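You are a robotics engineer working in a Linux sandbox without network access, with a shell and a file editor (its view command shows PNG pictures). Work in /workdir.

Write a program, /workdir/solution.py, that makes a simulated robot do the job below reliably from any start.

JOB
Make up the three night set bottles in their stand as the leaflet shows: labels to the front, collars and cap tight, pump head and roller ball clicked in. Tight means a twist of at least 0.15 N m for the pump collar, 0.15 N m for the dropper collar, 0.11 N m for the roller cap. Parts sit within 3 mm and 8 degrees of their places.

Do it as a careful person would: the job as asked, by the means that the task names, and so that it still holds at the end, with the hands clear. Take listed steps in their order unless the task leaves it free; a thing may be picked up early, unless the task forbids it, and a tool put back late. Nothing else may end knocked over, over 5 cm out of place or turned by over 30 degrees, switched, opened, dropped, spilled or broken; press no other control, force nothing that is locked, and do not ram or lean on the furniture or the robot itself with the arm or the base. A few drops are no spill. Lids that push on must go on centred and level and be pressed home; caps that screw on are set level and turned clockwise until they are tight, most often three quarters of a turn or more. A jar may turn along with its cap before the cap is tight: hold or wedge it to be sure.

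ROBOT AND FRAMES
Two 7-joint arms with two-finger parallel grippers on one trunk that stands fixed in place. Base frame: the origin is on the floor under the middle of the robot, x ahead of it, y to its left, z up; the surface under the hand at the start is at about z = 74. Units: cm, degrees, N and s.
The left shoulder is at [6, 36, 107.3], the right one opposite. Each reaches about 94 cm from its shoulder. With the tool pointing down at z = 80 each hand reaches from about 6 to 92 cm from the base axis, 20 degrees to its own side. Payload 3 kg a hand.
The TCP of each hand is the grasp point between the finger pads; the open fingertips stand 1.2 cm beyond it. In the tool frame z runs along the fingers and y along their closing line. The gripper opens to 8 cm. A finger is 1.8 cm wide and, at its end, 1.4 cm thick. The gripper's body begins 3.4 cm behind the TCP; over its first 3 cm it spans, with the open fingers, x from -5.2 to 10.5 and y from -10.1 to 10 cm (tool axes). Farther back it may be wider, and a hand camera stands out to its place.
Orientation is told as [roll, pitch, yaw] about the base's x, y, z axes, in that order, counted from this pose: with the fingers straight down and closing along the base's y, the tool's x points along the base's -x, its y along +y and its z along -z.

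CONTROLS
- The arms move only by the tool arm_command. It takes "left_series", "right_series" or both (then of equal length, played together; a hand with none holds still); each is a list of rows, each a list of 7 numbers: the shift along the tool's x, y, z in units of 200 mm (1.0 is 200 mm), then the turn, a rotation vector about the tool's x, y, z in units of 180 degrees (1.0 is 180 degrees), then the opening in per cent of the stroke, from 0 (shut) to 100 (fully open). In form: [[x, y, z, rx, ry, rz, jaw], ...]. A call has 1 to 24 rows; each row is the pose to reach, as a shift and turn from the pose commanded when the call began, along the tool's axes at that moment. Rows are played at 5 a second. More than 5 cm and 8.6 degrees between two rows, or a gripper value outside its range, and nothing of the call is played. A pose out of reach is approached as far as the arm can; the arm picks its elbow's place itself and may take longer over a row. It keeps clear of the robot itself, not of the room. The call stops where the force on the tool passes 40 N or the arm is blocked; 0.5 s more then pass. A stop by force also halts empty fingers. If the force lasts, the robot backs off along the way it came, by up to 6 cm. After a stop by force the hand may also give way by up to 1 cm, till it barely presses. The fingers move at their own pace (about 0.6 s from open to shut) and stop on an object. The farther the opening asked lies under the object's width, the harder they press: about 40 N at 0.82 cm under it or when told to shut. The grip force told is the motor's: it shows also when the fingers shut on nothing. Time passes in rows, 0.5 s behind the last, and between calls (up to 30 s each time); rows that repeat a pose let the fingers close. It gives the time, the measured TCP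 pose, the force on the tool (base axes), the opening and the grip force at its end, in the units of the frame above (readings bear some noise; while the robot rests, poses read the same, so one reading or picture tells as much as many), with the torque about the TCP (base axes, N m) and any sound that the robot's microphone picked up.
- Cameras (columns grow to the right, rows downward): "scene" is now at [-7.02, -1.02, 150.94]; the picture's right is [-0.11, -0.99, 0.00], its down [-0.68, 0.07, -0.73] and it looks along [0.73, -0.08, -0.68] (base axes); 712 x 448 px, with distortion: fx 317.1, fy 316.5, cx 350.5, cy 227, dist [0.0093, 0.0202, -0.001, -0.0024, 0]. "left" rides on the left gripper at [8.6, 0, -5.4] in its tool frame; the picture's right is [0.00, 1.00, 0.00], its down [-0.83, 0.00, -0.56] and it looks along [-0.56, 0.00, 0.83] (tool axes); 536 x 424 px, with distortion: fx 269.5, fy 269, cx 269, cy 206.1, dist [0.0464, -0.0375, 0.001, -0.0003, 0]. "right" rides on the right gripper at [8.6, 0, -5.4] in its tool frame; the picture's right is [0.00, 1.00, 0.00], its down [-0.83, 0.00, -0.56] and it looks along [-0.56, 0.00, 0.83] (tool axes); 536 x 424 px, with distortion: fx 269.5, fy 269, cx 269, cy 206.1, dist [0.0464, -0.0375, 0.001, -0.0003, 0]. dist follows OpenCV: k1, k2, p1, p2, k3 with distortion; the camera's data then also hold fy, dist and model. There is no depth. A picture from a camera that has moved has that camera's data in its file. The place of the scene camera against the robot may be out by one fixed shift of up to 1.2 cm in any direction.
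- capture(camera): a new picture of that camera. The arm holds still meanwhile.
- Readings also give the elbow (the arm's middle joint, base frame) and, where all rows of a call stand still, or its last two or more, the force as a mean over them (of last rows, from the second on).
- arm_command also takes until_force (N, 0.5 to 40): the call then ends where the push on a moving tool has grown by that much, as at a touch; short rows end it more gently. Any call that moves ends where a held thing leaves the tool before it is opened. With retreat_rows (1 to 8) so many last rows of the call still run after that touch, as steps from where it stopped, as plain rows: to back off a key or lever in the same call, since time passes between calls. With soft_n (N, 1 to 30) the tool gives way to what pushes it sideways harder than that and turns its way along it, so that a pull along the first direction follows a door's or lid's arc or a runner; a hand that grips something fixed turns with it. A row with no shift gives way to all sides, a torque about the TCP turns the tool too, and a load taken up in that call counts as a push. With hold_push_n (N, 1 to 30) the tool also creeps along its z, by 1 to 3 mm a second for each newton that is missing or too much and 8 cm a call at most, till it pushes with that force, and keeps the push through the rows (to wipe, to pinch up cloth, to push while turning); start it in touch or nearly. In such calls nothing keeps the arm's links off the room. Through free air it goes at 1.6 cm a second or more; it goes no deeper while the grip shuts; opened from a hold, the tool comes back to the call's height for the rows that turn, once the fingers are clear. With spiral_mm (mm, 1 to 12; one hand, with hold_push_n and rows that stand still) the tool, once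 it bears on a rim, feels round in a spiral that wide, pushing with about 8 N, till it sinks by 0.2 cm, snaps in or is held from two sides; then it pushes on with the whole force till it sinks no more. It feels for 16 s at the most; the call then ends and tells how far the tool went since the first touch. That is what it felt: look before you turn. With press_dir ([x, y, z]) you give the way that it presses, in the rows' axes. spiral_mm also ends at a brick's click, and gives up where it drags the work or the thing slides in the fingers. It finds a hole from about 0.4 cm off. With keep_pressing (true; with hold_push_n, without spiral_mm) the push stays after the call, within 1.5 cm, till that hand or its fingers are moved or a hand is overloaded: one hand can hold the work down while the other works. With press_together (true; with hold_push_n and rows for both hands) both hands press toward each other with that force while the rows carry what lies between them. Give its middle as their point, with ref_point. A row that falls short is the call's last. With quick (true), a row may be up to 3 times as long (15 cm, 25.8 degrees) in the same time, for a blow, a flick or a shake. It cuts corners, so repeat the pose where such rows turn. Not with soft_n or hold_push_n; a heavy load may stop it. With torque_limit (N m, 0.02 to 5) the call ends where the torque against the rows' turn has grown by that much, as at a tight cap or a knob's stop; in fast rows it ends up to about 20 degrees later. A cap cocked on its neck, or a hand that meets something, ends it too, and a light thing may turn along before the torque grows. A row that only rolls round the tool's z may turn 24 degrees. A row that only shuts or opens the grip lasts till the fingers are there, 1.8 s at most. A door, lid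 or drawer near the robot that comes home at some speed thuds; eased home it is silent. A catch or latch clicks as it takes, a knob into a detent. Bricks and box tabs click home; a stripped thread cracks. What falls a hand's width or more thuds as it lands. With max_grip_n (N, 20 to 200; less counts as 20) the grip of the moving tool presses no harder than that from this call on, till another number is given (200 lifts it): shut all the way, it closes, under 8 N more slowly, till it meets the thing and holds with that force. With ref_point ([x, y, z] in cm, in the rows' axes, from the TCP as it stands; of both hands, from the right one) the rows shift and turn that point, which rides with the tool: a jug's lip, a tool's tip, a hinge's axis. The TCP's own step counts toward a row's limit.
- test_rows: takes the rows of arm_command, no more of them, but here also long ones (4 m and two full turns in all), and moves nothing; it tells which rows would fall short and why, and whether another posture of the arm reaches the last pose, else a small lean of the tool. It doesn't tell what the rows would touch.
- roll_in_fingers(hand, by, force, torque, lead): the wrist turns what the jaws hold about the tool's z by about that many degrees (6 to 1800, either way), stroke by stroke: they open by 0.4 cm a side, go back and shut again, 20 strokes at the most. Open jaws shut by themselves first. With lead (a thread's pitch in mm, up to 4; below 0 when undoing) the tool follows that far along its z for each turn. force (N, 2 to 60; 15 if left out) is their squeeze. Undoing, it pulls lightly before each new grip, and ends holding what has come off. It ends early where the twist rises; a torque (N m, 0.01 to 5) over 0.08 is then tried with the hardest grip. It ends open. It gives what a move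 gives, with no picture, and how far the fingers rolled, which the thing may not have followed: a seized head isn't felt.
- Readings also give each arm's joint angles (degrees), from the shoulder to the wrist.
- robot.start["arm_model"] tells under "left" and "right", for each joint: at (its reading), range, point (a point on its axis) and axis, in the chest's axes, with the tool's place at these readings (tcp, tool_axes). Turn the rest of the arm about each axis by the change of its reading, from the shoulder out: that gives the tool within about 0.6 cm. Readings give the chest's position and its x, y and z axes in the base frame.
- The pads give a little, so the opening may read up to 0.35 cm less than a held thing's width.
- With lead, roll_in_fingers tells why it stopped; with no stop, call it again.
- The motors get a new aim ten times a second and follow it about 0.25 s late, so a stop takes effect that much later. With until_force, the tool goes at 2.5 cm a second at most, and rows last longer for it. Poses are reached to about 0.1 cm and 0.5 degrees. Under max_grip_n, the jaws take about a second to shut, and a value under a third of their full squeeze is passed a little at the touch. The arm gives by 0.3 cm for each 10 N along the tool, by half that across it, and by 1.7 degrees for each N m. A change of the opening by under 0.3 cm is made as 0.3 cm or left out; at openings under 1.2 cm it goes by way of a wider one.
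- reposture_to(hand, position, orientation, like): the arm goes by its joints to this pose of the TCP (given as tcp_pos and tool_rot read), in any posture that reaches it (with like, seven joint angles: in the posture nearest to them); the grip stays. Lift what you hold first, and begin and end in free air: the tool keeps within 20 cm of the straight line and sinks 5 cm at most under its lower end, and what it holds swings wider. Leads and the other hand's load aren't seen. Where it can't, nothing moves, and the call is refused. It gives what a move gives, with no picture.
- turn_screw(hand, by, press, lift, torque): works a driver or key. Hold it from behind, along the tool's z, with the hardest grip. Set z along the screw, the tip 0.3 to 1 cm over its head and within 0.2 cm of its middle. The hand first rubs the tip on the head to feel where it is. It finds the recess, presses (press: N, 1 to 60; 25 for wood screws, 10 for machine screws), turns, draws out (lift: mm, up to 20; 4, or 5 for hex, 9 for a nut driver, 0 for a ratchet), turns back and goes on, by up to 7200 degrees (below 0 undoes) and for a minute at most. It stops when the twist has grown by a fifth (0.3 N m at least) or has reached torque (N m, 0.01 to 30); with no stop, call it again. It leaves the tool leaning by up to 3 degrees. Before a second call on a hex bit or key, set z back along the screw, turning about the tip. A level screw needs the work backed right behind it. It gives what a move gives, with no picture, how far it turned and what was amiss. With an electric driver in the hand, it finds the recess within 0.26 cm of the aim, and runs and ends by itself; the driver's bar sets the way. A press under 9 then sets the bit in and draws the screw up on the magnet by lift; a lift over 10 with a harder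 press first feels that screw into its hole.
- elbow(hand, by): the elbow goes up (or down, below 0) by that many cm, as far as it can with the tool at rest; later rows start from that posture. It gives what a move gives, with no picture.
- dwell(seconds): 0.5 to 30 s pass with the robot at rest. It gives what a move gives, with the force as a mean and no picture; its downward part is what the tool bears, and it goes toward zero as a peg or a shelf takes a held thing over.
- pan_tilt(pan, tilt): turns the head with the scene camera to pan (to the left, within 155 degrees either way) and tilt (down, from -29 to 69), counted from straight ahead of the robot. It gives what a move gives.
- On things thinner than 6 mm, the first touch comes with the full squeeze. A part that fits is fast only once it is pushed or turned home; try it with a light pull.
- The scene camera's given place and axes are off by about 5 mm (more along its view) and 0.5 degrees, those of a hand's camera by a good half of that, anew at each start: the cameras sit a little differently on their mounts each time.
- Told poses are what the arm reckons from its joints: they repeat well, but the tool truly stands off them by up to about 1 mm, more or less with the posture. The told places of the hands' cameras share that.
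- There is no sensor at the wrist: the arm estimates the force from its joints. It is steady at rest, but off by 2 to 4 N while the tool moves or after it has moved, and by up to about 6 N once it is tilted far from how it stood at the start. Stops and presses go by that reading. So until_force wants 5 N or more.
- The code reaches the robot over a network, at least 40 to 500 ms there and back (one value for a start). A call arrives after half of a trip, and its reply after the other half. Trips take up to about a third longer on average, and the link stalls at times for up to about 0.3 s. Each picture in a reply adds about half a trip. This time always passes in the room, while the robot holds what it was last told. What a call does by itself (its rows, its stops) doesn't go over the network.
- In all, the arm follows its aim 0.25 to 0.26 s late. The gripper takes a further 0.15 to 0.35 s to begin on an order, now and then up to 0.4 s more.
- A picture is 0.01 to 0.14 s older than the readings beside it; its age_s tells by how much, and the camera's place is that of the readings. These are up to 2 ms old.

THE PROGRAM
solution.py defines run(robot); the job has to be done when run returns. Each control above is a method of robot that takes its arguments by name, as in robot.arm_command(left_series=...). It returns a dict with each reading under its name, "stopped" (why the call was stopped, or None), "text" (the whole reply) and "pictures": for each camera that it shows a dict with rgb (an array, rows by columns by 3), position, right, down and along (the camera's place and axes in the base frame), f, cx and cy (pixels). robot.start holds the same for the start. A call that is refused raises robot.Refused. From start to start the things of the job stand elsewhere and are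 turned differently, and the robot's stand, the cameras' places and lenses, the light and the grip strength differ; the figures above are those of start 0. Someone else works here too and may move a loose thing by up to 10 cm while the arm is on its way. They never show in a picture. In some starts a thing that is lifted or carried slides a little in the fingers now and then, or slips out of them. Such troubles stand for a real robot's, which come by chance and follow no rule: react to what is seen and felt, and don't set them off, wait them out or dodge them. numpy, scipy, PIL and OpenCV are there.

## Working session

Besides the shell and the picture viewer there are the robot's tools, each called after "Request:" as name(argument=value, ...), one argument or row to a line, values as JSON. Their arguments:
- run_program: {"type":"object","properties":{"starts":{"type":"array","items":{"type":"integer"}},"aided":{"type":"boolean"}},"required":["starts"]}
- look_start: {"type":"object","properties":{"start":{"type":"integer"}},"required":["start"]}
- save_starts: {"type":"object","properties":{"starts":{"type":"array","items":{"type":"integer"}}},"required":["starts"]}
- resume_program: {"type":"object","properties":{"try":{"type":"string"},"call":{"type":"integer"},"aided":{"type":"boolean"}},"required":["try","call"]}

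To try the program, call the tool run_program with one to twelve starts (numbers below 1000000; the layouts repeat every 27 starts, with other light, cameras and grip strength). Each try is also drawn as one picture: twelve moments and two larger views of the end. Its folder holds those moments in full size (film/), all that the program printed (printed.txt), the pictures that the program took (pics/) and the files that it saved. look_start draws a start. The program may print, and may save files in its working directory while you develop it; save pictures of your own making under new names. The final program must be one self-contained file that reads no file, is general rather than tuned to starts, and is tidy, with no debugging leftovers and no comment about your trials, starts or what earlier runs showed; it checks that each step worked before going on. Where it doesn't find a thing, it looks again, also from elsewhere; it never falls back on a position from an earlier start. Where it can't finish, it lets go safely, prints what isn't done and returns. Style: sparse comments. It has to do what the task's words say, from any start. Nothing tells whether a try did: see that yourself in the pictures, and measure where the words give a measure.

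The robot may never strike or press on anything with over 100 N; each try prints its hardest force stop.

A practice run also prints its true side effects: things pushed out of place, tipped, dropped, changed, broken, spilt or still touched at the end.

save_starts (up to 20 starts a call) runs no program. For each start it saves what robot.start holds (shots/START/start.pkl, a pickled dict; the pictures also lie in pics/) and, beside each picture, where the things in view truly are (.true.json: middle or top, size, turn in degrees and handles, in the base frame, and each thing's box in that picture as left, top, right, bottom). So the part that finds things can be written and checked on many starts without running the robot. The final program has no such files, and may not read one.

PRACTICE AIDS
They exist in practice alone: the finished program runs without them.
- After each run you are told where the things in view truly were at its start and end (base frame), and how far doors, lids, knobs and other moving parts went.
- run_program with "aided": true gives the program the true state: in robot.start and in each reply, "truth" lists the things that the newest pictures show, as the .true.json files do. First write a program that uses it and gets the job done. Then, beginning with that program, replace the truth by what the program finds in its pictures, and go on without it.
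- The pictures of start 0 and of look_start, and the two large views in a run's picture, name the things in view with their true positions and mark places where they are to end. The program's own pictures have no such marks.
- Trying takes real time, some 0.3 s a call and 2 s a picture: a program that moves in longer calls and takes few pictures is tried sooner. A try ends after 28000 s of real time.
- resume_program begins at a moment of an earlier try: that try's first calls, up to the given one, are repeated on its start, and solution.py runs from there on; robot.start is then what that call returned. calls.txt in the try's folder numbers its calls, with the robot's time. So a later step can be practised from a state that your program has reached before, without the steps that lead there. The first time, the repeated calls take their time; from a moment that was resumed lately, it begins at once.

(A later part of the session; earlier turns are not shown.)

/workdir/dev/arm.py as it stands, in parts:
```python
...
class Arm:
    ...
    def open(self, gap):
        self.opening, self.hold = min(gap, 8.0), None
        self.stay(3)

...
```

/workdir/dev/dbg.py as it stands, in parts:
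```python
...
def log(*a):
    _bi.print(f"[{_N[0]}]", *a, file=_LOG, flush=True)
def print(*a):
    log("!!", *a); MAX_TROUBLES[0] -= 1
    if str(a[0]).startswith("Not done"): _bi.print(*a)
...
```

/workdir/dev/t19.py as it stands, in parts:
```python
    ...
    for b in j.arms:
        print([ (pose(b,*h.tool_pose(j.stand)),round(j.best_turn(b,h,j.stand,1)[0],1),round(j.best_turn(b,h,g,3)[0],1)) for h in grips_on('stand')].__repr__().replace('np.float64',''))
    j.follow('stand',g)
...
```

```bash
cd /workdir; grep -E "^\[[0-9]+\] (down|   up|start|feel|stroke|after|Trace)" $(ls -d runs/* | tail -1)/log.txt | cut -c1-330
```

```text
[12] feel 1.4415912932582726
[13] start [73.5, 10.6, 85.4] [84.5, 86.3] y-99.0 t0 | [73.5, 10.6, 83.1] [77.9, 88.3] y-96.0 t0 | b-95.0 0 
[17] down v1 d2 w8.5 turned 34/34.0 F[-10.6   2.3  36. ] dz 0.06 None [73.7, 10.5, 85.3] [84.4, 86.3] y-125.0 t1 | [73.7, 10.6, 83.1] [77.8, 88.3] y-103.0 t1 | b-95.0 2 
[20]    up [73.5, 10.6, 85.4] [84.5, 86.3] y-125.0 t0 | [73.5, 10.6, 83.1] [77.9, 88.3] y-103.0 t0 | b-95.0 0 
[25] down v1 d4 w8.5 turned 30/51.0 F[-1.2  0.4  6.5] dz 0.12 stopped in row 5 (left hand): the force on the tool passed its limit at 56 N (the readings are from after the stop); the commanded pose is now the measured one [73.2, 10.6, 85.4] [84.4, 86.3] y-150.0 t2 | [73.4, 10.6, 83.1] [77.8, 88.3] y-113.0 t2 | b-94.0 1 
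[28]    up [73.3, 10.6, 85.4] [84.4, 86.4] y-150.0 t2 | [73.5, 10.6, 83.1] [77.9, 88.4] y-114.0 t2 | b-94.0 0 
[33] down v1.5 d4.5 w8.5 turned 22/42.5 F[-0.4 -0.6  5.9] dz 0.11 stopped in row 4 (left hand): the force on the tool passed its limit at 49 N (the readings are from after the stop); the commanded pose is now the measured one [73.4, 10.6, 85.3] [84.4, 86.3] y-164.0 t1 | [73.5, 10.6, 83.1] [77.9, 88.3] y-122.0 t1 | b-95.0 0 
[35]    up [73.4, 10.5, 85.4] [84.5, 86.3] y-165.0 t1 | [73.5, 10.6, 83.1] [77.9, 88.3] y-122.0 t1 | b-95.0 0 
[40] down v2 d1.5 w17 turned 51/51 F[-6.5  1.4 26.9] dz 0.08 None [73.6, 10.5, 85.3] [84.4, 86.2] y161.0 t1 | [73.6, 10.6, 83.1] [77.8, 88.3] y-130.0 t1 | b-95.0 1 
[43]    up [73.4, 10.6, 85.4] [84.5, 86.3] y161.0 t1 | [73.5, 10.6, 83.1] [77.9, 88.3] y-129.0 t1 | b-95.0 0 
[48] down v2 d4 w17 turned 36/68 F[-0.4 -1.   4.5] dz 0.09 stopped in row 4 (left hand): the force on the tool passed its limit at 49 N (the readings are from after the stop); the commanded pose is now the measured one [73.4, 10.6, 85.3] [84.4, 86.3] y141.0 t1 | [73.5, 10.6, 83.1] [77.9, 88.3] y-139.0 t1 | b-95.0 0 
[50]    up [73.4, 10.6, 85.4] [84.4, 86.3] y141.0 t1 | [73.5, 10.6, 83.1] [77.9, 88.3] y-139.0 t1 | b-95.0 0 
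[55] down v2.5 d1.5 w25 turned 75/75 F[-6.2  2.7 26.2] dz 0.07 None [73.6, 10.5, 85.3] [84.4, 86.2] y90.0 t1 | [73.7, 10.5, 83.1] [77.9, 88.3] y-151.0 t1 | b-95.0 1 
[58]    up [73.5, 10.5, 85.4] [84.5, 86.3] y90.0 t1 | [73.5, 10.6, 83.1] [77.9, 88.3] y-150.0 t1 | b-95.0 0 
[63] down v3 d1.5 w25 turned 75/75 F[-6.8 -0.3 26.3] dz 0.07 None [73.7, 10.5, 85.3] [84.4, 86.3] y39.0 t1 | [73.7, 10.6, 83.1] [77.8, 88.3] y-164.0 t1 | b-95.0 1 
[66]    up [73.4, 10.5, 85.4] [84.4, 86.3] y40.0 t1 | [73.5, 10.5, 83.1] [77.9, 88.3] y-163.0 t1 | b-95.0 0 
[71] down v3 d4 w25 turned 44/100 F[-4.1 -1.4  4.8] dz 0.11 stopped in row 4 (left hand): the force on the tool passed its limit at 56 N (the readings are from after the stop); the commanded pose is now the measured one [73.6, 10.5, 85.4] [84.4, 86.3] y20.0 t0 | [73.7, 10.5, 83.1] [77.9, 88.3] y-170.0 t0 | b-95.0 1 
[73]    up [73.4, 10.5, 85.4] [84.4, 86.3] y20.0 t2 | [73.5, 10.6, 83.1] [77.9, 88.4] y-170.0 t2 | b-95.0 0 
[77] down v3.5 d1.5 w25 turned 75/75 F[-7.3  2.6 28.9] dz 0.06 None [73.6, 10.5, 85.3] [84.4, 86.2] y-31.0 t1 | [73.6, 10.6, 83.0] [77.8, 88.3] y174.0 t1 | b-95.0 1 
[80]    up [73.5, 10.5, 85.4] [84.5, 86.3] y-31.0 t1 | [73.5, 10.6, 83.1] [77.9, 88.3] y174.0 t1 | b-95.0 0 
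[84] down v4 d1.5 w25 turned 75/75 F[-6.8  0.1 28.3] dz 0.07 None [73.6, 10.5, 85.3] [84.4, 86.2] y-81.0 t1 | [73.6, 10.6, 83.1] [77.8, 88.3] y164.0 t1 | b-95.0 1 
[87]    up [73.5, 10.5, 85.4] [84.5, 86.3] y-81.0 t0 | [73.5, 10.6, 83.1] [77.9, 88.3] y165.0 t0 | b-95.0 0 
[92] down v4 d1.5 w25 turned 26/75 F[-2.  -1.5  1.7] dz 0.13 stopped in row 3 (left hand): the force on the tool passed its limit at 67 N (the readings are from after the stop); the commanded pose is now the measured one [73.5, 10.6, 85.4] [84.4, 86.3] y-81.0 t0 | [73.6, 10.6, 83.1] [77.9, 88.3] y165.0 t0 | b-95.0 0 
[94]    up [73.5, 10.6, 85.4] [84.5, 86.3] y-81.0 t0 | [73.5, 10.6, 83.1] [77.9, 88.3] y165.0 t0 | b-95.0 0 
[99] down v1 d2 w8.5 turned 34/34.0 F[-10.1   2.2  34.5] dz 0.07 None [73.7, 10.5, 85.3] [84.4, 86.3] y-108.0 t1 | [73.7, 10.6, 83.1] [77.8, 88.3] y151.0 t1 | b-95.0 2 
[102]    up [73.5, 10.6, 85.4] [84.5, 86.3] y-108.0 t0 | [73.5, 10.5, 83.1] [77.9, 88.3] y152.0 t0 | b-95.0 0 
[106] down v1 d4 w8.5 turned 29/51.0 F[-1.  -0.5  5.8] dz 0.12 stopped in row 5 (left hand): the force on the tool passed its limit at 56 N (the readings are from after the stop); the commanded pose is now the measured one [73.3, 10.5, 85.4] [84.4, 86.3] y-130.0 t1 | [73.4, 10.6, 83.1] [77.9, 88.3] y145.0 t1 | b-94.0 1 
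[108]    up [73.4, 10.5, 85.4] [84.4, 86.4] y-130.0 t2 | [73.5, 10.6, 83.1] [77.9, 88.4] y146.0 t2 | b-94.0 0 
[113] down v1.5 d4.5 w8.5 turned 22/42.5 F[-0.7 -1.1  5.9] dz 0.11 stopped in row 4 (left hand): the force on the tool passed its limit at 49 N (the readings are from after the stop); the commanded pose is now the measured one [73.4, 10.5, 85.3] [84.4, 86.3] y-144.0 t1 | [73.5, 10.6, 83.1] [77.9, 88.3] y141.0 t1 | b-95.0 0 
[115]    up [73.4, 10.5, 85.4] [84.4, 86.4] y-143.0 t2 | [73.5, 10.6, 83.1] [77.9, 88.4] y142.0 t2 | b-95.0 0 
[119] down v2 d1.5 w17 turned 51/51 F[-5.5  1.3 24.6] dz 0.05 None [73.5, 10.5, 85.3] [84.4, 86.2] y-177.0 t0 | [73.6, 10.6, 83.0] [77.8, 88.3] y128.0 t0 | b-95.0 0 
[122]    up [73.4, 10.5, 85.4] [84.4, 86.3] y-177.0 t1 | [73.5, 10.6, 83.1] [77.9, 88.4] y129.0 t1 | b-95.0 0 
[128] down v2 d4 w17 turned 39/68 F[0.  0.  4.1] dz 0.14 stopped in row 4 (left hand): the force on the tool passed its limit at 56 N (the readings are from after the stop); the commanded pose is now the measured one [73.3, 10.5, 85.4] [84.4, 86.3] y160.0 t1 | [73.4, 10.6, 83.1] [77.9, 88.3] y121.0 t1 | b-95.0 1 
[130]    up [73.4, 10.5, 85.4] [84.4, 86.4] y161.0 t2 | [73.5, 10.6, 83.1] [77.9, 88.4] y122.0 t2 | b-95.0 0 
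[134] down v2.5 d1.5 w25 turned 75/75 F[-6.8  0.2 27.7] dz 0.07 None [73.5, 10.6, 85.3] [84.4, 86.2] y112.0 t1 | [73.6, 10.6, 83.0] [77.8, 88.3] y105.0 t1 | b-96.0 1 
[137]    up [73.4, 10.6, 85.4] [84.5, 86.3] y112.0 t1 | [73.5, 10.6, 83.1] [77.9, 88.3] y105.0 t1 | b-96.0 0 
[142] down v3 d1.5 w25 turned 76/75 F[-6.   0.4 28.5] dz 0.07 None [73.6, 10.5, 85.3] [84.4, 86.2] y64.0 t0 | [73.7, 10.6, 83.1] [77.9, 88.3] y96.0 t0 | b-95.0 1 
[145]    up [73.4, 10.6, 85.4] [84.5, 86.3] y65.0 t1 | [73.5, 10.6, 83.1] [77.9, 88.3] y96.0 t1 | b-95.0 0 
[149] down v3 d4 w25 turned 47/100 F[-2.3 -1.4  4.6] dz 0.09 stopped in row 3 (left hand): the force on the tool passed its limit at 65 N (the readings are from after the stop); the commanded pose is now the measured one [73.4, 10.5, 85.3] [84.4, 86.3] y42.0 t1 | [73.5, 10.6, 83.1] [77.8, 88.3] y86.0 t1 | b-94.0 0 
[151]    up [73.4, 10.5, 85.4] [84.4, 86.3] y42.0 t2 | [73.5, 10.6, 83.1] [77.9, 88.4] y86.0 t2 | b-94.0 0 
[155] down v3.5 d1.5 w25 turned 75/75 F[-4.6  1.8 27.8] dz 0.06 None [73.5, 10.5, 85.3] [84.4, 86.2] y-8.0 t0 | [73.6, 10.6, 83.0] [77.8, 88.3] y75.0 t0 | b-95.0 0 
[158]    up [73.4, 10.5, 85.4] [84.4, 86.4] y-8.0 t2 | [73.5, 10.6, 83.1] [77.9, 88.4] y76.0 t2 | b-95.0 0 
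[162] down v4 d1.5 w25 turned 26/75 F[-1.3 -1.9  4.8] dz 0.15 stopped in row 3 (left hand): the force on the tool passed its limit at 49 N (the readings are from after the stop); the commanded pose is now the measured one [73.5, 10.7, 85.4] [84.5, 86.3] y-9.0 t1 | [73.6, 10.7, 83.1] [77.9, 88.3] y76.0 t0 | b-95.0 1 
[164]    up [73.5, 10.5, 85.4] [84.5, 86.3] y-9.0 t1 | [73.5, 10.6, 83.1] [77.9, 88.3] y76.0 t1 | b-95.0 0 
[168] down v4 d1.5 w25 turned 75/75 F[-6.   0.3 26.8] dz 0.08 None [73.7, 10.5, 85.3] [84.4, 86.3] y-59.0 t1 | [73.7, 10.6, 83.1] [77.8, 88.3] y60.0 t1 | b-95.0 1 
[171]    up [73.5, 10.5, 85.4] [84.5, 86.3] y-59.0 t1 | [73.5, 10.5, 83.1] [77.9, 88.3] y61.0 t1 | b-95.0 0 
```

```bash
cd /workdir; cat > /tmp/h.py <<'E'
import re,glob,collections,numpy as np
H=[];C=[];n=0
for d in sorted(glob.glob('runs/069_*')):
    L=[l.split() for l in open(d+'/log.txt') if re.match(r'\[\d+\] (REST|LIFT|HELD|DROP|UNDO)',l)]
    prev=None;drop=None;pl=None
    for i,l in enumerate(L):
        if l[1]=='REST': rest=np.array(l[4:19],float); call=l[3]
        if l[1]=='DROP': drop=l[3:6]; n+=1
        if l[1]=='LIFT':
            lift=np.array(l[5:20],float)
            held=lift[10]>79.95
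            if rest[0]<85.29 or held:
                und=[(round(float(u[2])),u[3],u[7],u[14]) for u in L[i+2:i+8] if u[1]=='UNDO'][:4] if held else ''
                row=(d[4:],call,drop,'c' if rest[0]<85.29 else '-', 'drop dyaw', None if pl is None else (rest[3]-pl[3],rest[8]-pl[8]),'rel',(rest[8]-rest[13])%22.5,'t',rest[9],'grip dyaw',lift[3]-rest[3],lift[8]-rest[8],lift[13]-rest[13],und)
                (H if held else C).append(row)
            pl=lift
print(n,len(C),len(H))
for h in H: print(*h)
print('c: stem dyaw in drop',sorted(collections.Counter(int(c[5][1]) for c in C if c[5]).items()))
print('c: collar dyaw in drop',sorted(collections.Counter(int(c[5][0]) for c in C if c[5]).items()))
print('c: rel',sorted(collections.Counter(int(c[7]) for c in C).items()))
print('c: collar dyaw at grip',sorted(collections.Counter(int(c[11]) for c in C).items()))
print('c: stem dyaw at grip',sorted(collections.Counter(int(c[12]) for c in C).items()))
E
python3 /tmp/h.py | sed 's/np.float64//g' | cut -c1-300
```

```text
1183 258 74
/069_start0 249 ['0', '4.04', '1.12'] c drop dyaw ((-2.0), (-4.0)) rel 0.0 t 1.0 grip dyaw -1.0 -1.0 1.0 [(-3, '0.08', '-105.0', '80.2'), (1, '-0.05', '-105.0', '80.2'), (4, '-0.23', '-104.0', '80.2'), (9, '-0.18', '-104.0', '80.2')]
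/069_start0 307 ['0', '4.04', '1.12'] c drop dyaw ((1.0), (0.0)) rel 19.5 t 1.0 grip dyaw -1.0 0.0 -1.0 [(-3, '0.0', '-103.0', '80.3'), (1, '0.15', '-103.0', '80.3'), (5, '-0.07', '-102.0', '80.3'), (9, '-0.21', '-102.0', '80.3')]
/069_start16 1099 ['0', '3.41', '1.12'] c drop dyaw ((-1.0), (-2.0)) rel 20.0 t 1.0 grip dyaw -2.0 -2.0 -1.0 [(7, '-0.13', '-96.0', '80.2'), (10, '-0.31', '-96.0', '80.3'), (15, '-0.26', '-96.0', '80.3'), (19, '-0.21', '-96.0', '80.2')]
/069_start19 849 ['0', '4.03', '1.1'] c drop dyaw ((0.0), (-1.0)) rel 1.0 t 1.0 grip dyaw -1.0 -2.0 1.0 [(4, '-0.44', '-120.0', '80.2'), (7, '-0.46', '-120.0', '80.2'), (12, '-0.46', '-120.0', '80.2'), (15, '-0.52', '-120.0', '80.2')]
/069_start19 906 ['0', '4.03', '1.1'] c drop dyaw ((-1.0), (-1.0)) rel 19.5 t 1.0 grip dyaw -2.0 -2.0 -2.0 [(4, '-0.39', '-120.0', '80.2'), (8, '-0.31', '-120.0', '80.2'), (12, '-0.11', '-120.0', '80.3'), (15, '-0.46', '-120.0', '80.3')]
/069_start19 963 ['0', '4.03', '1.1'] c drop dyaw ((2.0), (2.0)) rel 19.5 t 1.0 grip dyaw -1.0 -1.0 -2.0 [(3, '-0.34', '-120.0', '80.3'), (7, '-0.44', '-120.0', '80.3'), (11, '-0.13', '-120.0', '80.3'), (15, '-0.43', '-120.0', '80.3')]
/069_start19 1022 ['0', '4.03', '1.1'] c drop dyaw ((1.0), (1.0)) rel 19.5 t 1.0 grip dyaw 0.0 0.0 -1.0 [(4, '-0.26', '-120.0', '80.3'), (8, '-0.25', '-120.0', '80.3'), (12, '-0.21', '-120.0', '80.3'), (16, '-0.37', '-120.0', '80.3')]
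/069_start19 1079 ['0', '4.03', '1.1'] c drop dyaw ((0.0), (0.0)) rel 19.5 t 1.0 grip dyaw 0.0 0.0 -1.0 [(3, '-0.37', '-119.0', '80.2'), (8, '-0.31', '-119.0', '80.2'), (12, '-0.2', '-120.0', '80.2'), (16, '-0.29', '-119.0', '80.2')]
/069_start19 1137 ['0', '4.03', '1.1'] c drop dyaw ((0.0), (0.0)) rel 19.5 t 1.0 grip dyaw 0.0 0.0 0.0 [(4, '-0.57', '-119.0', '80.3'), (8, '-0.51', '-119.0', '80.3'), (12, '-0.18', '-119.0', '80.3'), (15, '-0.19', '-119.0', '80.3')]
/069_start19 1192 ['0', '4.03', '1.1'] c drop dyaw ((1.0), (1.0)) rel 18.5 t 1.0 grip dyaw 1.0 1.0 0.0 [(4, '-0.31', '-117.0', '80.3'), (7, '-0.34', '-117.0', '80.3'), (12, '-0.27', '-118.0', '80.2'), (16, '-0.29', '-118.0', '80.2')]
/069_start2 919 ['0', '3.35', '1.09'] c drop dyaw ((0.0), (-1.0)) rel 21.5 t 1.0 grip dyaw -3.0 -3.0 -1.0 [(-1, '-0.06', '104.0', '80.3'), (3, '-0.18', '104.0', '80.3'), (7, '-0.19', '104.0', '80.3'), (11, '-0.03', '104.0', '80.3')]
/069_start2 976 ['0', '3.35', '1.09'] c drop dyaw ((1.0), (1.0)) rel 19.5 t 1.0 grip dyaw -1.0 -1.0 -2.0 [(-1, '-0.13', '105.0', '80.2'), (3, '-0.24', '105.0', '80.2'), (7, '-0.19', '105.0', '80.2'), (11, '-0.15', '105.0', '80.2')]
/069_start2 1106 ['0', '4.27', '1.09'] c drop dyaw ((0.0), (-1.0)) rel 22.0 t 1.0 grip dyaw -3.0 -2.0 1.0 [(-1, '-0.1', '125.0', '80.4'), (4, '-0.05', '125.0', '80.4'), (7, '-0.08', '124.0', '80.4'), (12, '0.02', '124.0', '80.3')]
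/069_start2 1165 ['0', '4.27', '1.09'] c drop dyaw ((1.0), (0.0)) rel 18.0 t 1.0 grip dyaw 0.0 1.0 0.0 [(-1, '-0.2', '125.0', '80.3'), (3, '-0.19', '125.0', '80.3'), (8, '-0.19', '125.0', '80.3'), (12, '-0.02', '125.0', '80.3')]
/069_start2 1223 ['0', '4.27', '1.09'] c drop dyaw ((0.0), (0.0)) rel 19.0 t 1.0 grip dyaw 0.0 1.0 0.0 [(-1, '-0.12', '125.0', '80.4'), (3, '-0.19', '125.0', '80.4'), (7, '0.06', '125.0', '80.3'), (11, '-0.02', '125.0', '80.3')]
/069_start2 1278 ['0', '4.27', '1.09'] c drop dyaw ((0.0), (-1.0)) rel 19.0 t 1.0 grip dyaw 0.0 1.0 1.0 [(-1, '-0.18', '125.0', '80.3'), (4, '-0.01', '125.0', '80.2'), (7, '0.01', '125.0', '80.3'), (11, '-0.02', '125.0', '80.3')]
/069_start2 1335 ['0', '4.27', '1.09'] c drop dyaw ((0.0), (-1.0)) rel 18.0 t 1.0 grip dyaw 1.0 2.0 0.0 [(-1, '-0.23', '126.0', '80.3'), (4, '0.05', '124.0', '80.2'), (8, '-0.1', '126.0', '80.3'), (12, '-0.06', '125.0', '80.3')]
/069_start2 1391 ['0', '4.27', '1.09'] c drop dyaw ((-1.0), (-2.0)) rel 18.0 t 1.0 grip dyaw 1.0 2.0 0.0 [(0, '0.04', '124.0', '80.4'), (4, '-0.01', '124.0', '80.4'), (7, '0.05', '124.0', '80.4'), (12, '0.01', '124.0', '80.4')]
/069_start21 588 ['0', '4.54', '1.07'] c drop dyaw ((0.0), (-2.0)) rel 0.0 t 1.0 grip dyaw -3.0 -3.0 0.0 [(4, '-0.36', '-105.0', '79.8'), (4, '-0.37', '-106.0', '80.3'), (8, '-0.38', '-106.0', '80.3')]
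/069_start21 611 ['0', '4.54', '1.07'] c drop dyaw ((1.0), (1.0)) rel 19.5 t 1.0 grip dyaw -2.0 -1.0 -1.0 [(4, '-0.37', '-106.0', '80.3'), (8, '-0.38', '-106.0', '80.3'), (12, '-0.32', '-106.0', '80.3'), (16, '-0.3', '-106.0', '80.3')]
/069_start21 669 ['0', '4.54', '1.07'] c drop dyaw ((2.0), (1.0)) rel 18.5 t 1.0 grip dyaw -1.0 0.0 -1.0 [(4, '-0.39', '-106.0', '80.2'), (8, '-0.31', '-106.0', '80.2'), (12, '-0.24', '-106.0', '80.2'), (16, '-0.39', '-106.0', '80.2')]
/069_start21 725 ['0', '4.54', '1.07'] c drop dyaw ((0.0), (0.0)) rel 18.5 t 1.0 grip dyaw -1.0 -1.0 -2.0 [(4, '-0.24', '-106.0', '80.3'), (8, '-0.28', '-106.0', '80.3'), (12, '-0.32', '-106.0', '80.3'), (16, '-0.24', '-106.0', '80.3')]
/069_start21 780 ['0', '4.54', '1.07'] c drop dyaw ((1.0), (1.0)) rel 19.5 t 1.0 grip dyaw -1.0 -1.0 -1.0 [(4, '-0.32', '-106.0', '80.2'), (8, '-0.2', '-106.0', '80.2'), (12, '-0.24', '-106.0', '80.2'), (16, '-0.23', '-107.0', '80.2')]
/069_start21 840 ['0', '4.54', '1.07'] c drop dyaw ((1.0), (1.0)) rel 18.5 t 1.0 grip dyaw -1.0 0.0 -1.0 [(4, '-0.34', '-106.0', '80.2'), (8, '-0.36', '-106.0', '80.2'), (12, '-0.29', '-106.0', '80.2'), (16, '-0.32', '-106.0', '80.2')]
/069_start21 895 ['0', '4.54', '1.07'] c drop dyaw ((1.0), (0.0)) rel 18.5 t 1.0 grip dyaw -2.0 -1.0 -2.0 [(4, '-0.24', '-107.0', '80.2'), (8, '-0.35', '-107.0', '80.2'), (12, '-0.31', '-107.0', '80.2'), (16, '-0.18', '-107.0', '80.2')]
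/069_start21 956 ['0', '4.54', '1.07'] c drop dyaw ((2.0), (1.0)) rel 18.5 t 1.0 grip dyaw -1.0 0.0 -2.0 [(4, '-0.3', '-107.0', '80.3'), (8, '-0.45', '-107.0', '80.3'), (12, '-0.25', '-107.0', '80.3'), (16, '-0.17', '-107.0', '80.3')]
/069_start21 1012 ['0', '4.54', '1.07'] c drop dyaw ((1.0), (1.0)) rel 19.5 t 1.0 grip dyaw -2.0 -1.0 -2.0 [(4, '-0.27', '-107.0', '80.2'), (8, '-0.2', '-107.0', '80.2'), (12, '-0.23', '-107.0', '80.2'), (16, '-0.31', '-107.0', '80.2')]
/069_start21 1071 ['0', '4.54', '1.07'] c drop dyaw ((1.0), (0.0)) rel 18.5 t 1.0 grip dyaw -1.0 0.0 -2.0 [(4, '-0.38', '-107.0', '80.2'), (8, '-0.32', '-107.0', '80.2'), (12, '-0.25', '-107.0', '80.2'), (16, '-0.31', '-107.0', '80.2')]
/069_start21 1131 ['0', '4.54', '1.07'] c drop dyaw ((1.0), (0.0)) rel 18.5 t 1.0 grip dyaw -1.0 0.0 -1.0 [(3, '-0.25', '-108.0', '80.3'), (8, '-0.26', '-108.0', '80.3'), (12, '-0.26', '-108.0', '80.3'), (16, '-0.24', '-108.0', '80.3')]
/069_start21 1187 ['0', '4.54', '1.07'] c drop dyaw ((0.0), (0.0)) rel 18.5 t 1.0 grip dyaw -1.0 0.0 -1.0 [(4, '-0.28', '-108.0', '80.2'), (8, '-0.34', '-108.0', '80.2'), (12, '-0.25', '-108.0', '80.2'), (16, '-0.19', '-108.0', '80.3')]
/069_start21 1242 ['0', '4.54', '1.07'] c drop dyaw ((1.0), (1.0)) rel 19.5 t 1.0 grip dyaw -1.0 -1.0 -1.0 [(4, '-0.31', '-109.0', '80.2'), (8, '-0.24', '-109.0', '80.2'), (12, '-0.16', '-109.0', '80.2'), (16, '-0.12', '-109.0', '80.2')]
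/069_start21 1297 ['0', '4.54', '1.07'] c drop dyaw ((0.0), (0.0)) rel 18.5 t 1.0 grip dyaw 0.0 0.0 -1.0 [(4, '-0.37', '-109.0', '80.2'), (8, '-0.23', '-109.0', '80.2'), (12, '-0.14', '-109.0', '80.2'), (16, '-0.15', '-109.0', '80.2')]
/069_start21 1354 ['0', '4.54', '1.07'] c drop dyaw ((-1.0), (0.0)) rel 19.5 t 1.0 grip dyaw 0.0 0.0 0.0 [(4, '-0.32', '-109.0', '80.3'), (8, '-0.25', '-109.0', '80.3'), (12, '-0.22', '-110.0', '80.3'), (16, '-0.27', '-110.0', '80.3')]
/069_start21 1412 ['0', '4.54', '1.07'] c drop dyaw ((0.0), (0.0)) rel 19.5 t 1.0 grip dyaw 0.0 0.0 0.0 [(4, '-0.38', '-110.0', '80.2'), (8, '-0.37', '-110.0', '80.2'), (12, '-0.19', '-110.0', '80.2'), (16, '-0.15', '-110.0', '80.2')]
/069_start21 1471 ['0', '4.54', '1.07'] c drop dyaw ((-1.0), (0.0)) rel 19.5 t 1.0 grip dyaw 0.0 1.0 0.0 [(4, '-0.36', '-111.0', '80.3'), (8, '-0.34', '-111.0', '80.3'), (12, '-0.2', '-111.0', '80.3'), (16, '-0.16', '-111.0', '80.3')]
/069_start21 1529 ['0', '4.54', '1.07'] c drop dyaw ((0.0), (-1.0)) rel 18.5 t 1.0 grip dyaw -1.0 0.0 -1.0 [(4, '-0.25', '-111.0', '80.3'), (8, '-0.3', '-111.0', '80.3'), (12, '-0.25', '-111.0', '80.3'), (16, '-0.19', '-111.0', '80.3')]
/069_start21 1584 ['0', '4.54', '1.07'] c drop dyaw ((1.0), (1.0)) rel 19.5 t 1.0 grip dyaw -1.0 -1.0 -1.0 [(4, '-0.23', '-111.0', '80.2'), (8, '-0.11', '-111.0', '80.2'), (12, '-0.27', '-111.0', '80.2'), (16, '-0.08', '-111.0', '80.2')]
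/069_start21 1639 ['0', '4.54', '1.07'] c drop dyaw ((1.0), (1.0)) rel 19.5 t 1.0 grip dyaw -1.0 0.0 0.0 [(4, '-0.17', '-111.0', '80.2'), (8, '-0.17', '-111.0', '80.2'), (12, '-0.29', '-111.0', '80.2'), (16, '-0.11', '-111.0', '80.2')]
/069_start24 635 ['0', '4.68', '1.08'] c drop dyaw ((0.0), (-1.0)) rel 0.0 t 1.0 grip dyaw -2.0 -2.0 0.0 [(3, '-0.09', '-127.0', '80.3'), (7, '-0.14', '-127.0', '80.2'), (11, '-0.43', '-127.0', '80.2'), (15, '-0.39', '-127.0', '80.2')]
/069_start24 693 ['0', '4.68', '1.08'] c drop dyaw ((0.0), (0.0)) rel 19.5 t 1.0 grip dyaw -1.0 -1.0 -1.0 [(3, '-0.29', '-127.0', '80.2'), (7, '-0.18', '-127.0', '80.2'), (10, '-0.38', '-127.0', '80.2'), (15, '-0.37', '-126.0', '80.2')]
/069_start24 756 ['0', '4.68', '1.08'] c drop dyaw ((2.0), (1.0)) rel 19.5 t 1.0 grip dyaw -1.0 0.0 -1.0 [(3, '-0.22', '-127.0', '80.2'), (7, '-0.11', '-127.0', '80.2'), (11, '-0.45', '-126.0', '80.2'), (15, '-0.43', '-126.0', '80.2')]
/069_start24 818 ['0', '4.68', '1.08'] c drop dyaw ((1.0), (0.0)) rel 19.5 t 1.0 grip dyaw -1.0 0.0 -1.0 [(3, '-0.24', '-126.0', '80.4'), (7, '-0.15', '-127.0', '80.3'), (10, '-0.48', '-126.0', '80.3'), (15, '-0.36', '-126.0', '80.3')]
/069_start24 874 ['0', '4.68', '1.08'] c drop dyaw ((1.0), (0.0)) rel 19.5 t 1.0 grip dyaw 0.0 0.0 0.0 [(3, '-0.12', '-126.0', '80.3'), (7, '0.04', '-126.0', '80.3'), (10, '-0.27', '-126.0', '80.3'), (14, '-0.32', '-125.0', '80.3')]
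/069_start24 930 ['0', '4.68', '1.08'] c drop dyaw ((0.0), (0.0)) rel 18.5 t 1.0 grip dyaw 0.0 1.0 0.0 [(3, '-0.34', '-125.0', '80.2'), (7, '-0.29', '-125.0', '80.2'), (10, '-0.52', '-125.0', '80.2'), (15, '-0.53', '-125.0', '80.2')]
/069_start24 986 ['0', '4.68', '1.08'] c drop dyaw ((1.0), (0.0)) rel 19.5 t 1.0 grip dyaw 0.0 1.0 0.0 [(3, '-0.33', '-124.0', '80.3'), (7, '-0.16', '-125.0', '80.3'), (11, '-0.43', '-124.0', '80.3'), (15, '-0.54', '-124.0', '80.3')]
/069_start24 1046 ['0', '4.68', '1.08'] c drop dyaw ((1.0), (0.0)) rel 18.5 t 1.0 grip dyaw 2.0 2.0 0.0 [(3, '-0.24', '-122.0', '80.3'), (7, '-0.38', '-122.0', '80.3'), (11, '-0.28', '-123.0', '80.3'), (15, '-0.38', '-122.0', '80.3')]
/069_start3 851 ['0', '4.37', '1.08'] c drop dyaw ((0.0), (-1.0)) rel 20.5 t 1.0 grip dyaw -2.0 -1.0 -1.0 [(-1, '-0.3', '8.0', '80.2'), (3, '-0.24', '8.0', '80.2'), (7, '-0.1', '8.0', '80.2'), (12, '-0.26', '8.0', '80.2')]
/069_start3 911 ['0', '4.37', '1.08'] c drop dyaw ((2.0), (2.0)) rel 19.5 t 1.0 grip dyaw -1.0 -1.0 -1.0 [(-1, '-0.51', '8.0', '80.3'), (3, '-0.23', '8.0', '80.2'), (7, '-0.2', '8.0', '80.3'), (11, '-0.13', '8.0', '80.2')]
/069_start3 970 ['0', '4.37', '1.08'] c drop dyaw ((1.0), (0.0)) rel 18.5 t 1.0 grip dyaw -1.0 0.0 -1.0 [(-1, '-0.29', '9.0', '80.3'), (3, '-0.41', '8.0', '80.3'), (8, '-0.26', '8.0', '80.3'), (12, '-0.23', '8.0', '80.3')]
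/069_start3 1025 ['0', '4.37', '1.08'] c drop dyaw ((0.0), (0.0)) rel 19.5 t 1.0 grip dyaw -2.0 -1.0 -2.0 [(-1, '-0.43', '8.0', '80.2'), (3, '-0.37', '8.0', '80.2'), (7, '-0.24', '8.0', '80.2'), (11, '-0.29', '8.0', '80.2')]
/069_start3 1081 ['0', '4.37', '1.08'] c drop dyaw ((2.0), (1.0)) rel 19.5 t 1.0 grip dyaw -1.0 0.0 -1.0 [(-1, '-0.39', '8.0', '80.3'), (3, '-0.51', '8.0', '80.3'), (7, '-0.33', '8.0', '80.3'), (11, '-0.14', '8.0', '80.2')]
/069_start3 1136 ['0', '4.37', '1.08'] c drop dyaw ((2.0), (2.0)) rel 19.5 t 1.0 grip dyaw 1.0 1.0 0.0 [(-1, '-0.39', '9.0', '80.3'), (3, '-0.3', '10.0', '80.3'), (7, '0.0', '9.0', '80.3'), (11, '-0.12', '9.0', '80.3')]
/069_start3 1197 ['0', '4.37', '1.08'] c drop dyaw ((-1.0), (-1.0)) rel 19.5 t 1.0 grip dyaw 1.0 1.0 1.0 [(-1, '-0.22', '10.0', '80.3'), (3, '-0.34', '10.0', '80.3'), (7, '-0.44', '10.0', '80.3'), (11, '-0.11', '10.0', '80.3')]
/069_start3 1257 ['0', '4.37', '1.08'] c drop dyaw ((-1.0), (-1.0)) rel 18.5 t 1.0 grip dyaw 1.0 1.0 0.0 [(-1, '-0.2', '10.0', '80.3'), (3, '-0.36', '10.0', '80.3'), (8, '0.0', '10.0', '80.3'), (12, '0.0', '9.0', '80.3')]
/069_start3 1317 ['0', '4.37', '1.08'] c drop dyaw ((-1.0), (-1.0)) rel 18.5 t 0.0 grip dyaw 1.0 1.0 0.0 [(-1, '-0.39', '10.0', '80.3'), (3, '-0.21', '10.0', '80.3'), (8, '0.14', '10.0', '80.3'), (11, '-0.27', '10.0', '80.3')]
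/069_start3 1535 ['0', '3.06', '1.0'] c drop dyaw ((0.0), (0.0)) rel 18.5 t 1.0 grip dyaw 0.0 1.0 0.0 [(0, '-0.01', '5.0', '80.3'), (4, '-0.09', '6.0', '80.2'), (7, '0.03', '6.0', '80.2'), (12, '0.09', '6.0', '80.2')]
/069_start5 704 ['1', '4.58', '1.1'] c drop dyaw ((1.0), (1.0)) rel 0.0 t 1.0 grip dyaw -3.0 -3.0 0.0 [(5, '-0.06', '-103.0', '80.3'), (9, '-0.31', '-103.0', '80.3'), (13, '-0.21', '-103.0', '80.3'), (17, '-0.12', '-103.0', '80.3')]
/069_start5 761 ['1', '4.58', '1.1'] c drop dyaw ((3.0), (2.0)) rel 19.5 t 1.0 grip dyaw -2.0 0.0 -1.0 [(5, '-0.48', '-103.0', '80.2'), (9, '-0.29', '-102.0', '80.2'), (13, '-0.22', '-102.0', '80.2'), (17, '-0.2', '-103.0', '80.2')]
/069_start5 818 ['1', '4.58', '1.1'] c drop dyaw ((2.0), (0.0)) rel 19.5 t 1.0 grip dyaw -1.0 0.0 0.0 [(5, '-0.28', '-102.0', '80.3'), (9, '-0.26', '-102.0', '80.3'), (13, '-0.14', '-102.0', '80.3'), (17, '-0.11', '-102.0', '80.3')]
/069_start5 877 ['1', '4.58', '1.1'] c drop dyaw ((1.0), (1.0)) rel 19.5 t 1.0 grip dyaw 1.0 1.0 0.0 [(5, '-0.3', '-100.0', '80.2'), (9, '-0.34', '-100.0', '80.2'), (13, '-0.16', '-100.0', '80.2'), (17, '-0.1', '-99.0', '80.2')]
/069_start7 1037 ['1', '2.57', '1.12'] c drop dyaw ((1.0), (-2.0)) rel 20.0 t 1.0 grip dyaw -1.0 -1.0 0.0 [(4, '-0.35', '14.0', '80.3'), (8, '-0.48', '14.0', '80.3'), (12, '-0.4', '14.0', '80.2'), (16, '-0.24', '14.0', '80.3')]
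/069_start7 1094 ['1', '2.57', '1.12'] c drop dyaw ((1.0), (1.0)) rel 19.0 t 1.0 grip dyaw -2.0 -1.0 -1.0 [(4, '-0.45', '14.0', '80.4'), (8, '-0.4', '14.0', '80.4'), (12, '-0.38', '14.0', '80.4'), (17, '-0.3', '14.0', '80.4')]
/069_start7 1154 ['1', '2.57', '1.12'] c drop dyaw ((2.0), (1.0)) rel 19.0 t 1.0 grip dyaw -2.0 -1.0 -1.0 [(4, '-0.41', '14.0', '80.2'), (8, '-0.39', '14.0', '80.2'), (12, '-0.4', '14.0', '80.2'), (16, '-0.34', '14.0', '80.2')]
/069_start7 1214 ['1', '2.57', '1.12'] c drop dyaw ((2.0), (1.0)) rel 19.0 t 1.0 grip dyaw -1.0 0.0 -1.0 [(4, '-0.49', '14.0', '80.3'), (8, '-0.46', '14.0', '80.3'), (12, '-0.46', '14.0', '80.3'), (16, '-0.32', '14.0', '80.3')]
/069_start7 1273 ['1', '2.57', '1.12'] c drop dyaw ((0.0), (0.0)) rel 19.0 t 1.0 grip dyaw -1.0 0.0 -1.0 [(4, '-0.43', '14.0', '80.3'), (8, '-0.37', '14.0', '80.3'), (12, '-0.38', '14.0', '80.3'), (16, '-0.36', '14.0', '80.3')]
/069_start7 1329 ['1', '2.57', '1.12'] c drop dyaw ((1.0), (0.0)) rel 19.0 t 1.0 grip dyaw 0.0 0.0 0.0 [(4, '-0.54', '14.0', '80.3'), (8, '-0.5', '14.0', '80.3'), (12, '-0.45', '14.0', '80.3'), (16, '-0.41', '14.0', '80.3')]
/069_start7 1384 ['1', '2.57', '1.12'] c drop dyaw ((0.0), (0.0)) rel 19.0 t 1.0 grip dyaw -2.0 -1.0 -2.0 [(4, '-0.24', '14.0', '80.2'), (8, '-0.44', '15.0', '80.2'), (12, '-0.4', '15.0', '80.2'), (16, '-0.32', '15.0', '80.2')]
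/069_start9 1189 ['0', '2.09', '1.06'] c drop dyaw ((0.0), (0.0)) rel 21.5 t 1.0 grip dyaw -2.0 -2.0 0.0 [(2, '-0.35', '12.0', '80.3'), (6, '-0.29', '12.0', '80.3'), (9, '-0.43', '12.0', '80.3'), (14, '-0.32', '12.0', '80.3')]
/069_start9 1246 ['0', '2.09', '1.06'] c drop dyaw ((2.0), (1.0)) rel 18.5 t 1.0 grip dyaw -2.0 -1.0 -2.0 [(1, '-0.42', '12.0', '80.3'), (5, '-0.46', '12.0', '80.3'), (9, '-0.19', '12.0', '80.3'), (13, '-0.33', '12.0', '80.2')]
/069_start9 1305 ['0', '2.09', '1.06'] c drop dyaw ((1.0), (1.0)) rel 19.5 t 1.0 grip dyaw -1.0 -1.0 -2.0 [(1, '-0.29', '12.0', '80.2'), (5, '-0.38', '13.0', '80.2'), (9, '-0.29', '13.0', '80.2'), (14, '-0.31', '13.0', '80.2')]
/069_start9 1361 ['0', '2.09', '1.06'] c drop dyaw ((2.0), (1.0)) rel 18.5 t 1.0 grip dyaw -1.0 0.0 -1.0 [(1, '-0.46', '13.0', '80.3'), (5, '-0.38', '13.0', '80.3'), (9, '-0.26', '13.0', '80.3'), (13, '-0.24', '13.0', '80.3')]
/069_start9 1417 ['0', '2.09', '1.06'] c drop dyaw ((1.0), (0.0)) rel 18.5 t 1.0 grip dyaw -1.0 0.0 -1.0 [(2, '-0.4', '13.0', '80.2'), (5, '-0.39', '14.0', '80.2'), (9, '-0.47', '14.0', '80.2'), (13, '-0.34', '14.0', '80.2')]
/069_start9 1473 ['0', '2.09', '1.06'] c drop dyaw ((1.0), (1.0)) rel 18.5 t 1.0 grip dyaw 1.0 1.0 0.0 [(2, '-0.42', '14.0', '80.3'), (6, '-0.41', '14.0', '80.3'), (10, '-0.41', '14.0', '80.3'), (13, '-0.25', '14.0', '80.3')]
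/069_start9 1530 ['0', '2.09', '1.06'] c drop dyaw ((0.0), (0.0)) rel 18.5 t 1.0 grip dyaw 1.0 1.0 0.0 [(1, '-0.39', '14.0', '80.3'), (5, '-0.3', '15.0', '80.3'), (10, '-0.44', '15.0', '80.3'), (14, '-0.13', '14.0', '80.3')]
c: stem dyaw in drop [(-3, 5), (-2, 7), (-1, 45), (0, 148), (1, 40), (2, 9), (3, 3), (4, 1)]
c: collar dyaw in drop [(-2, 3), (-1, 30), (0, 185), (1, 32), (2, 7), (3, 1)]
c: rel [(0, 5), (1, 1), (3, 3), (9, 1), (11, 2), (12, 2), (13, 2), (14, 4), (15, 7), (16, 10), (17, 22), (18, 104), (19, 74), (20, 14), (21, 7)]
c: collar dyaw at grip [(-9, 2), (-5, 1), (-4, 3), (-3, 2), (-2, 13), (-1, 57), (0, 137), (1, 24), (2, 7), (3, 4), (4, 3), (5, 2), (8, 1), (9, 1), (10, 1)]
c: stem dyaw at grip [(-3, 2), (-2, 11), (-1, 55), (0, 145), (1, 38), (2, 5), (3, 1), (4, 1)]
```

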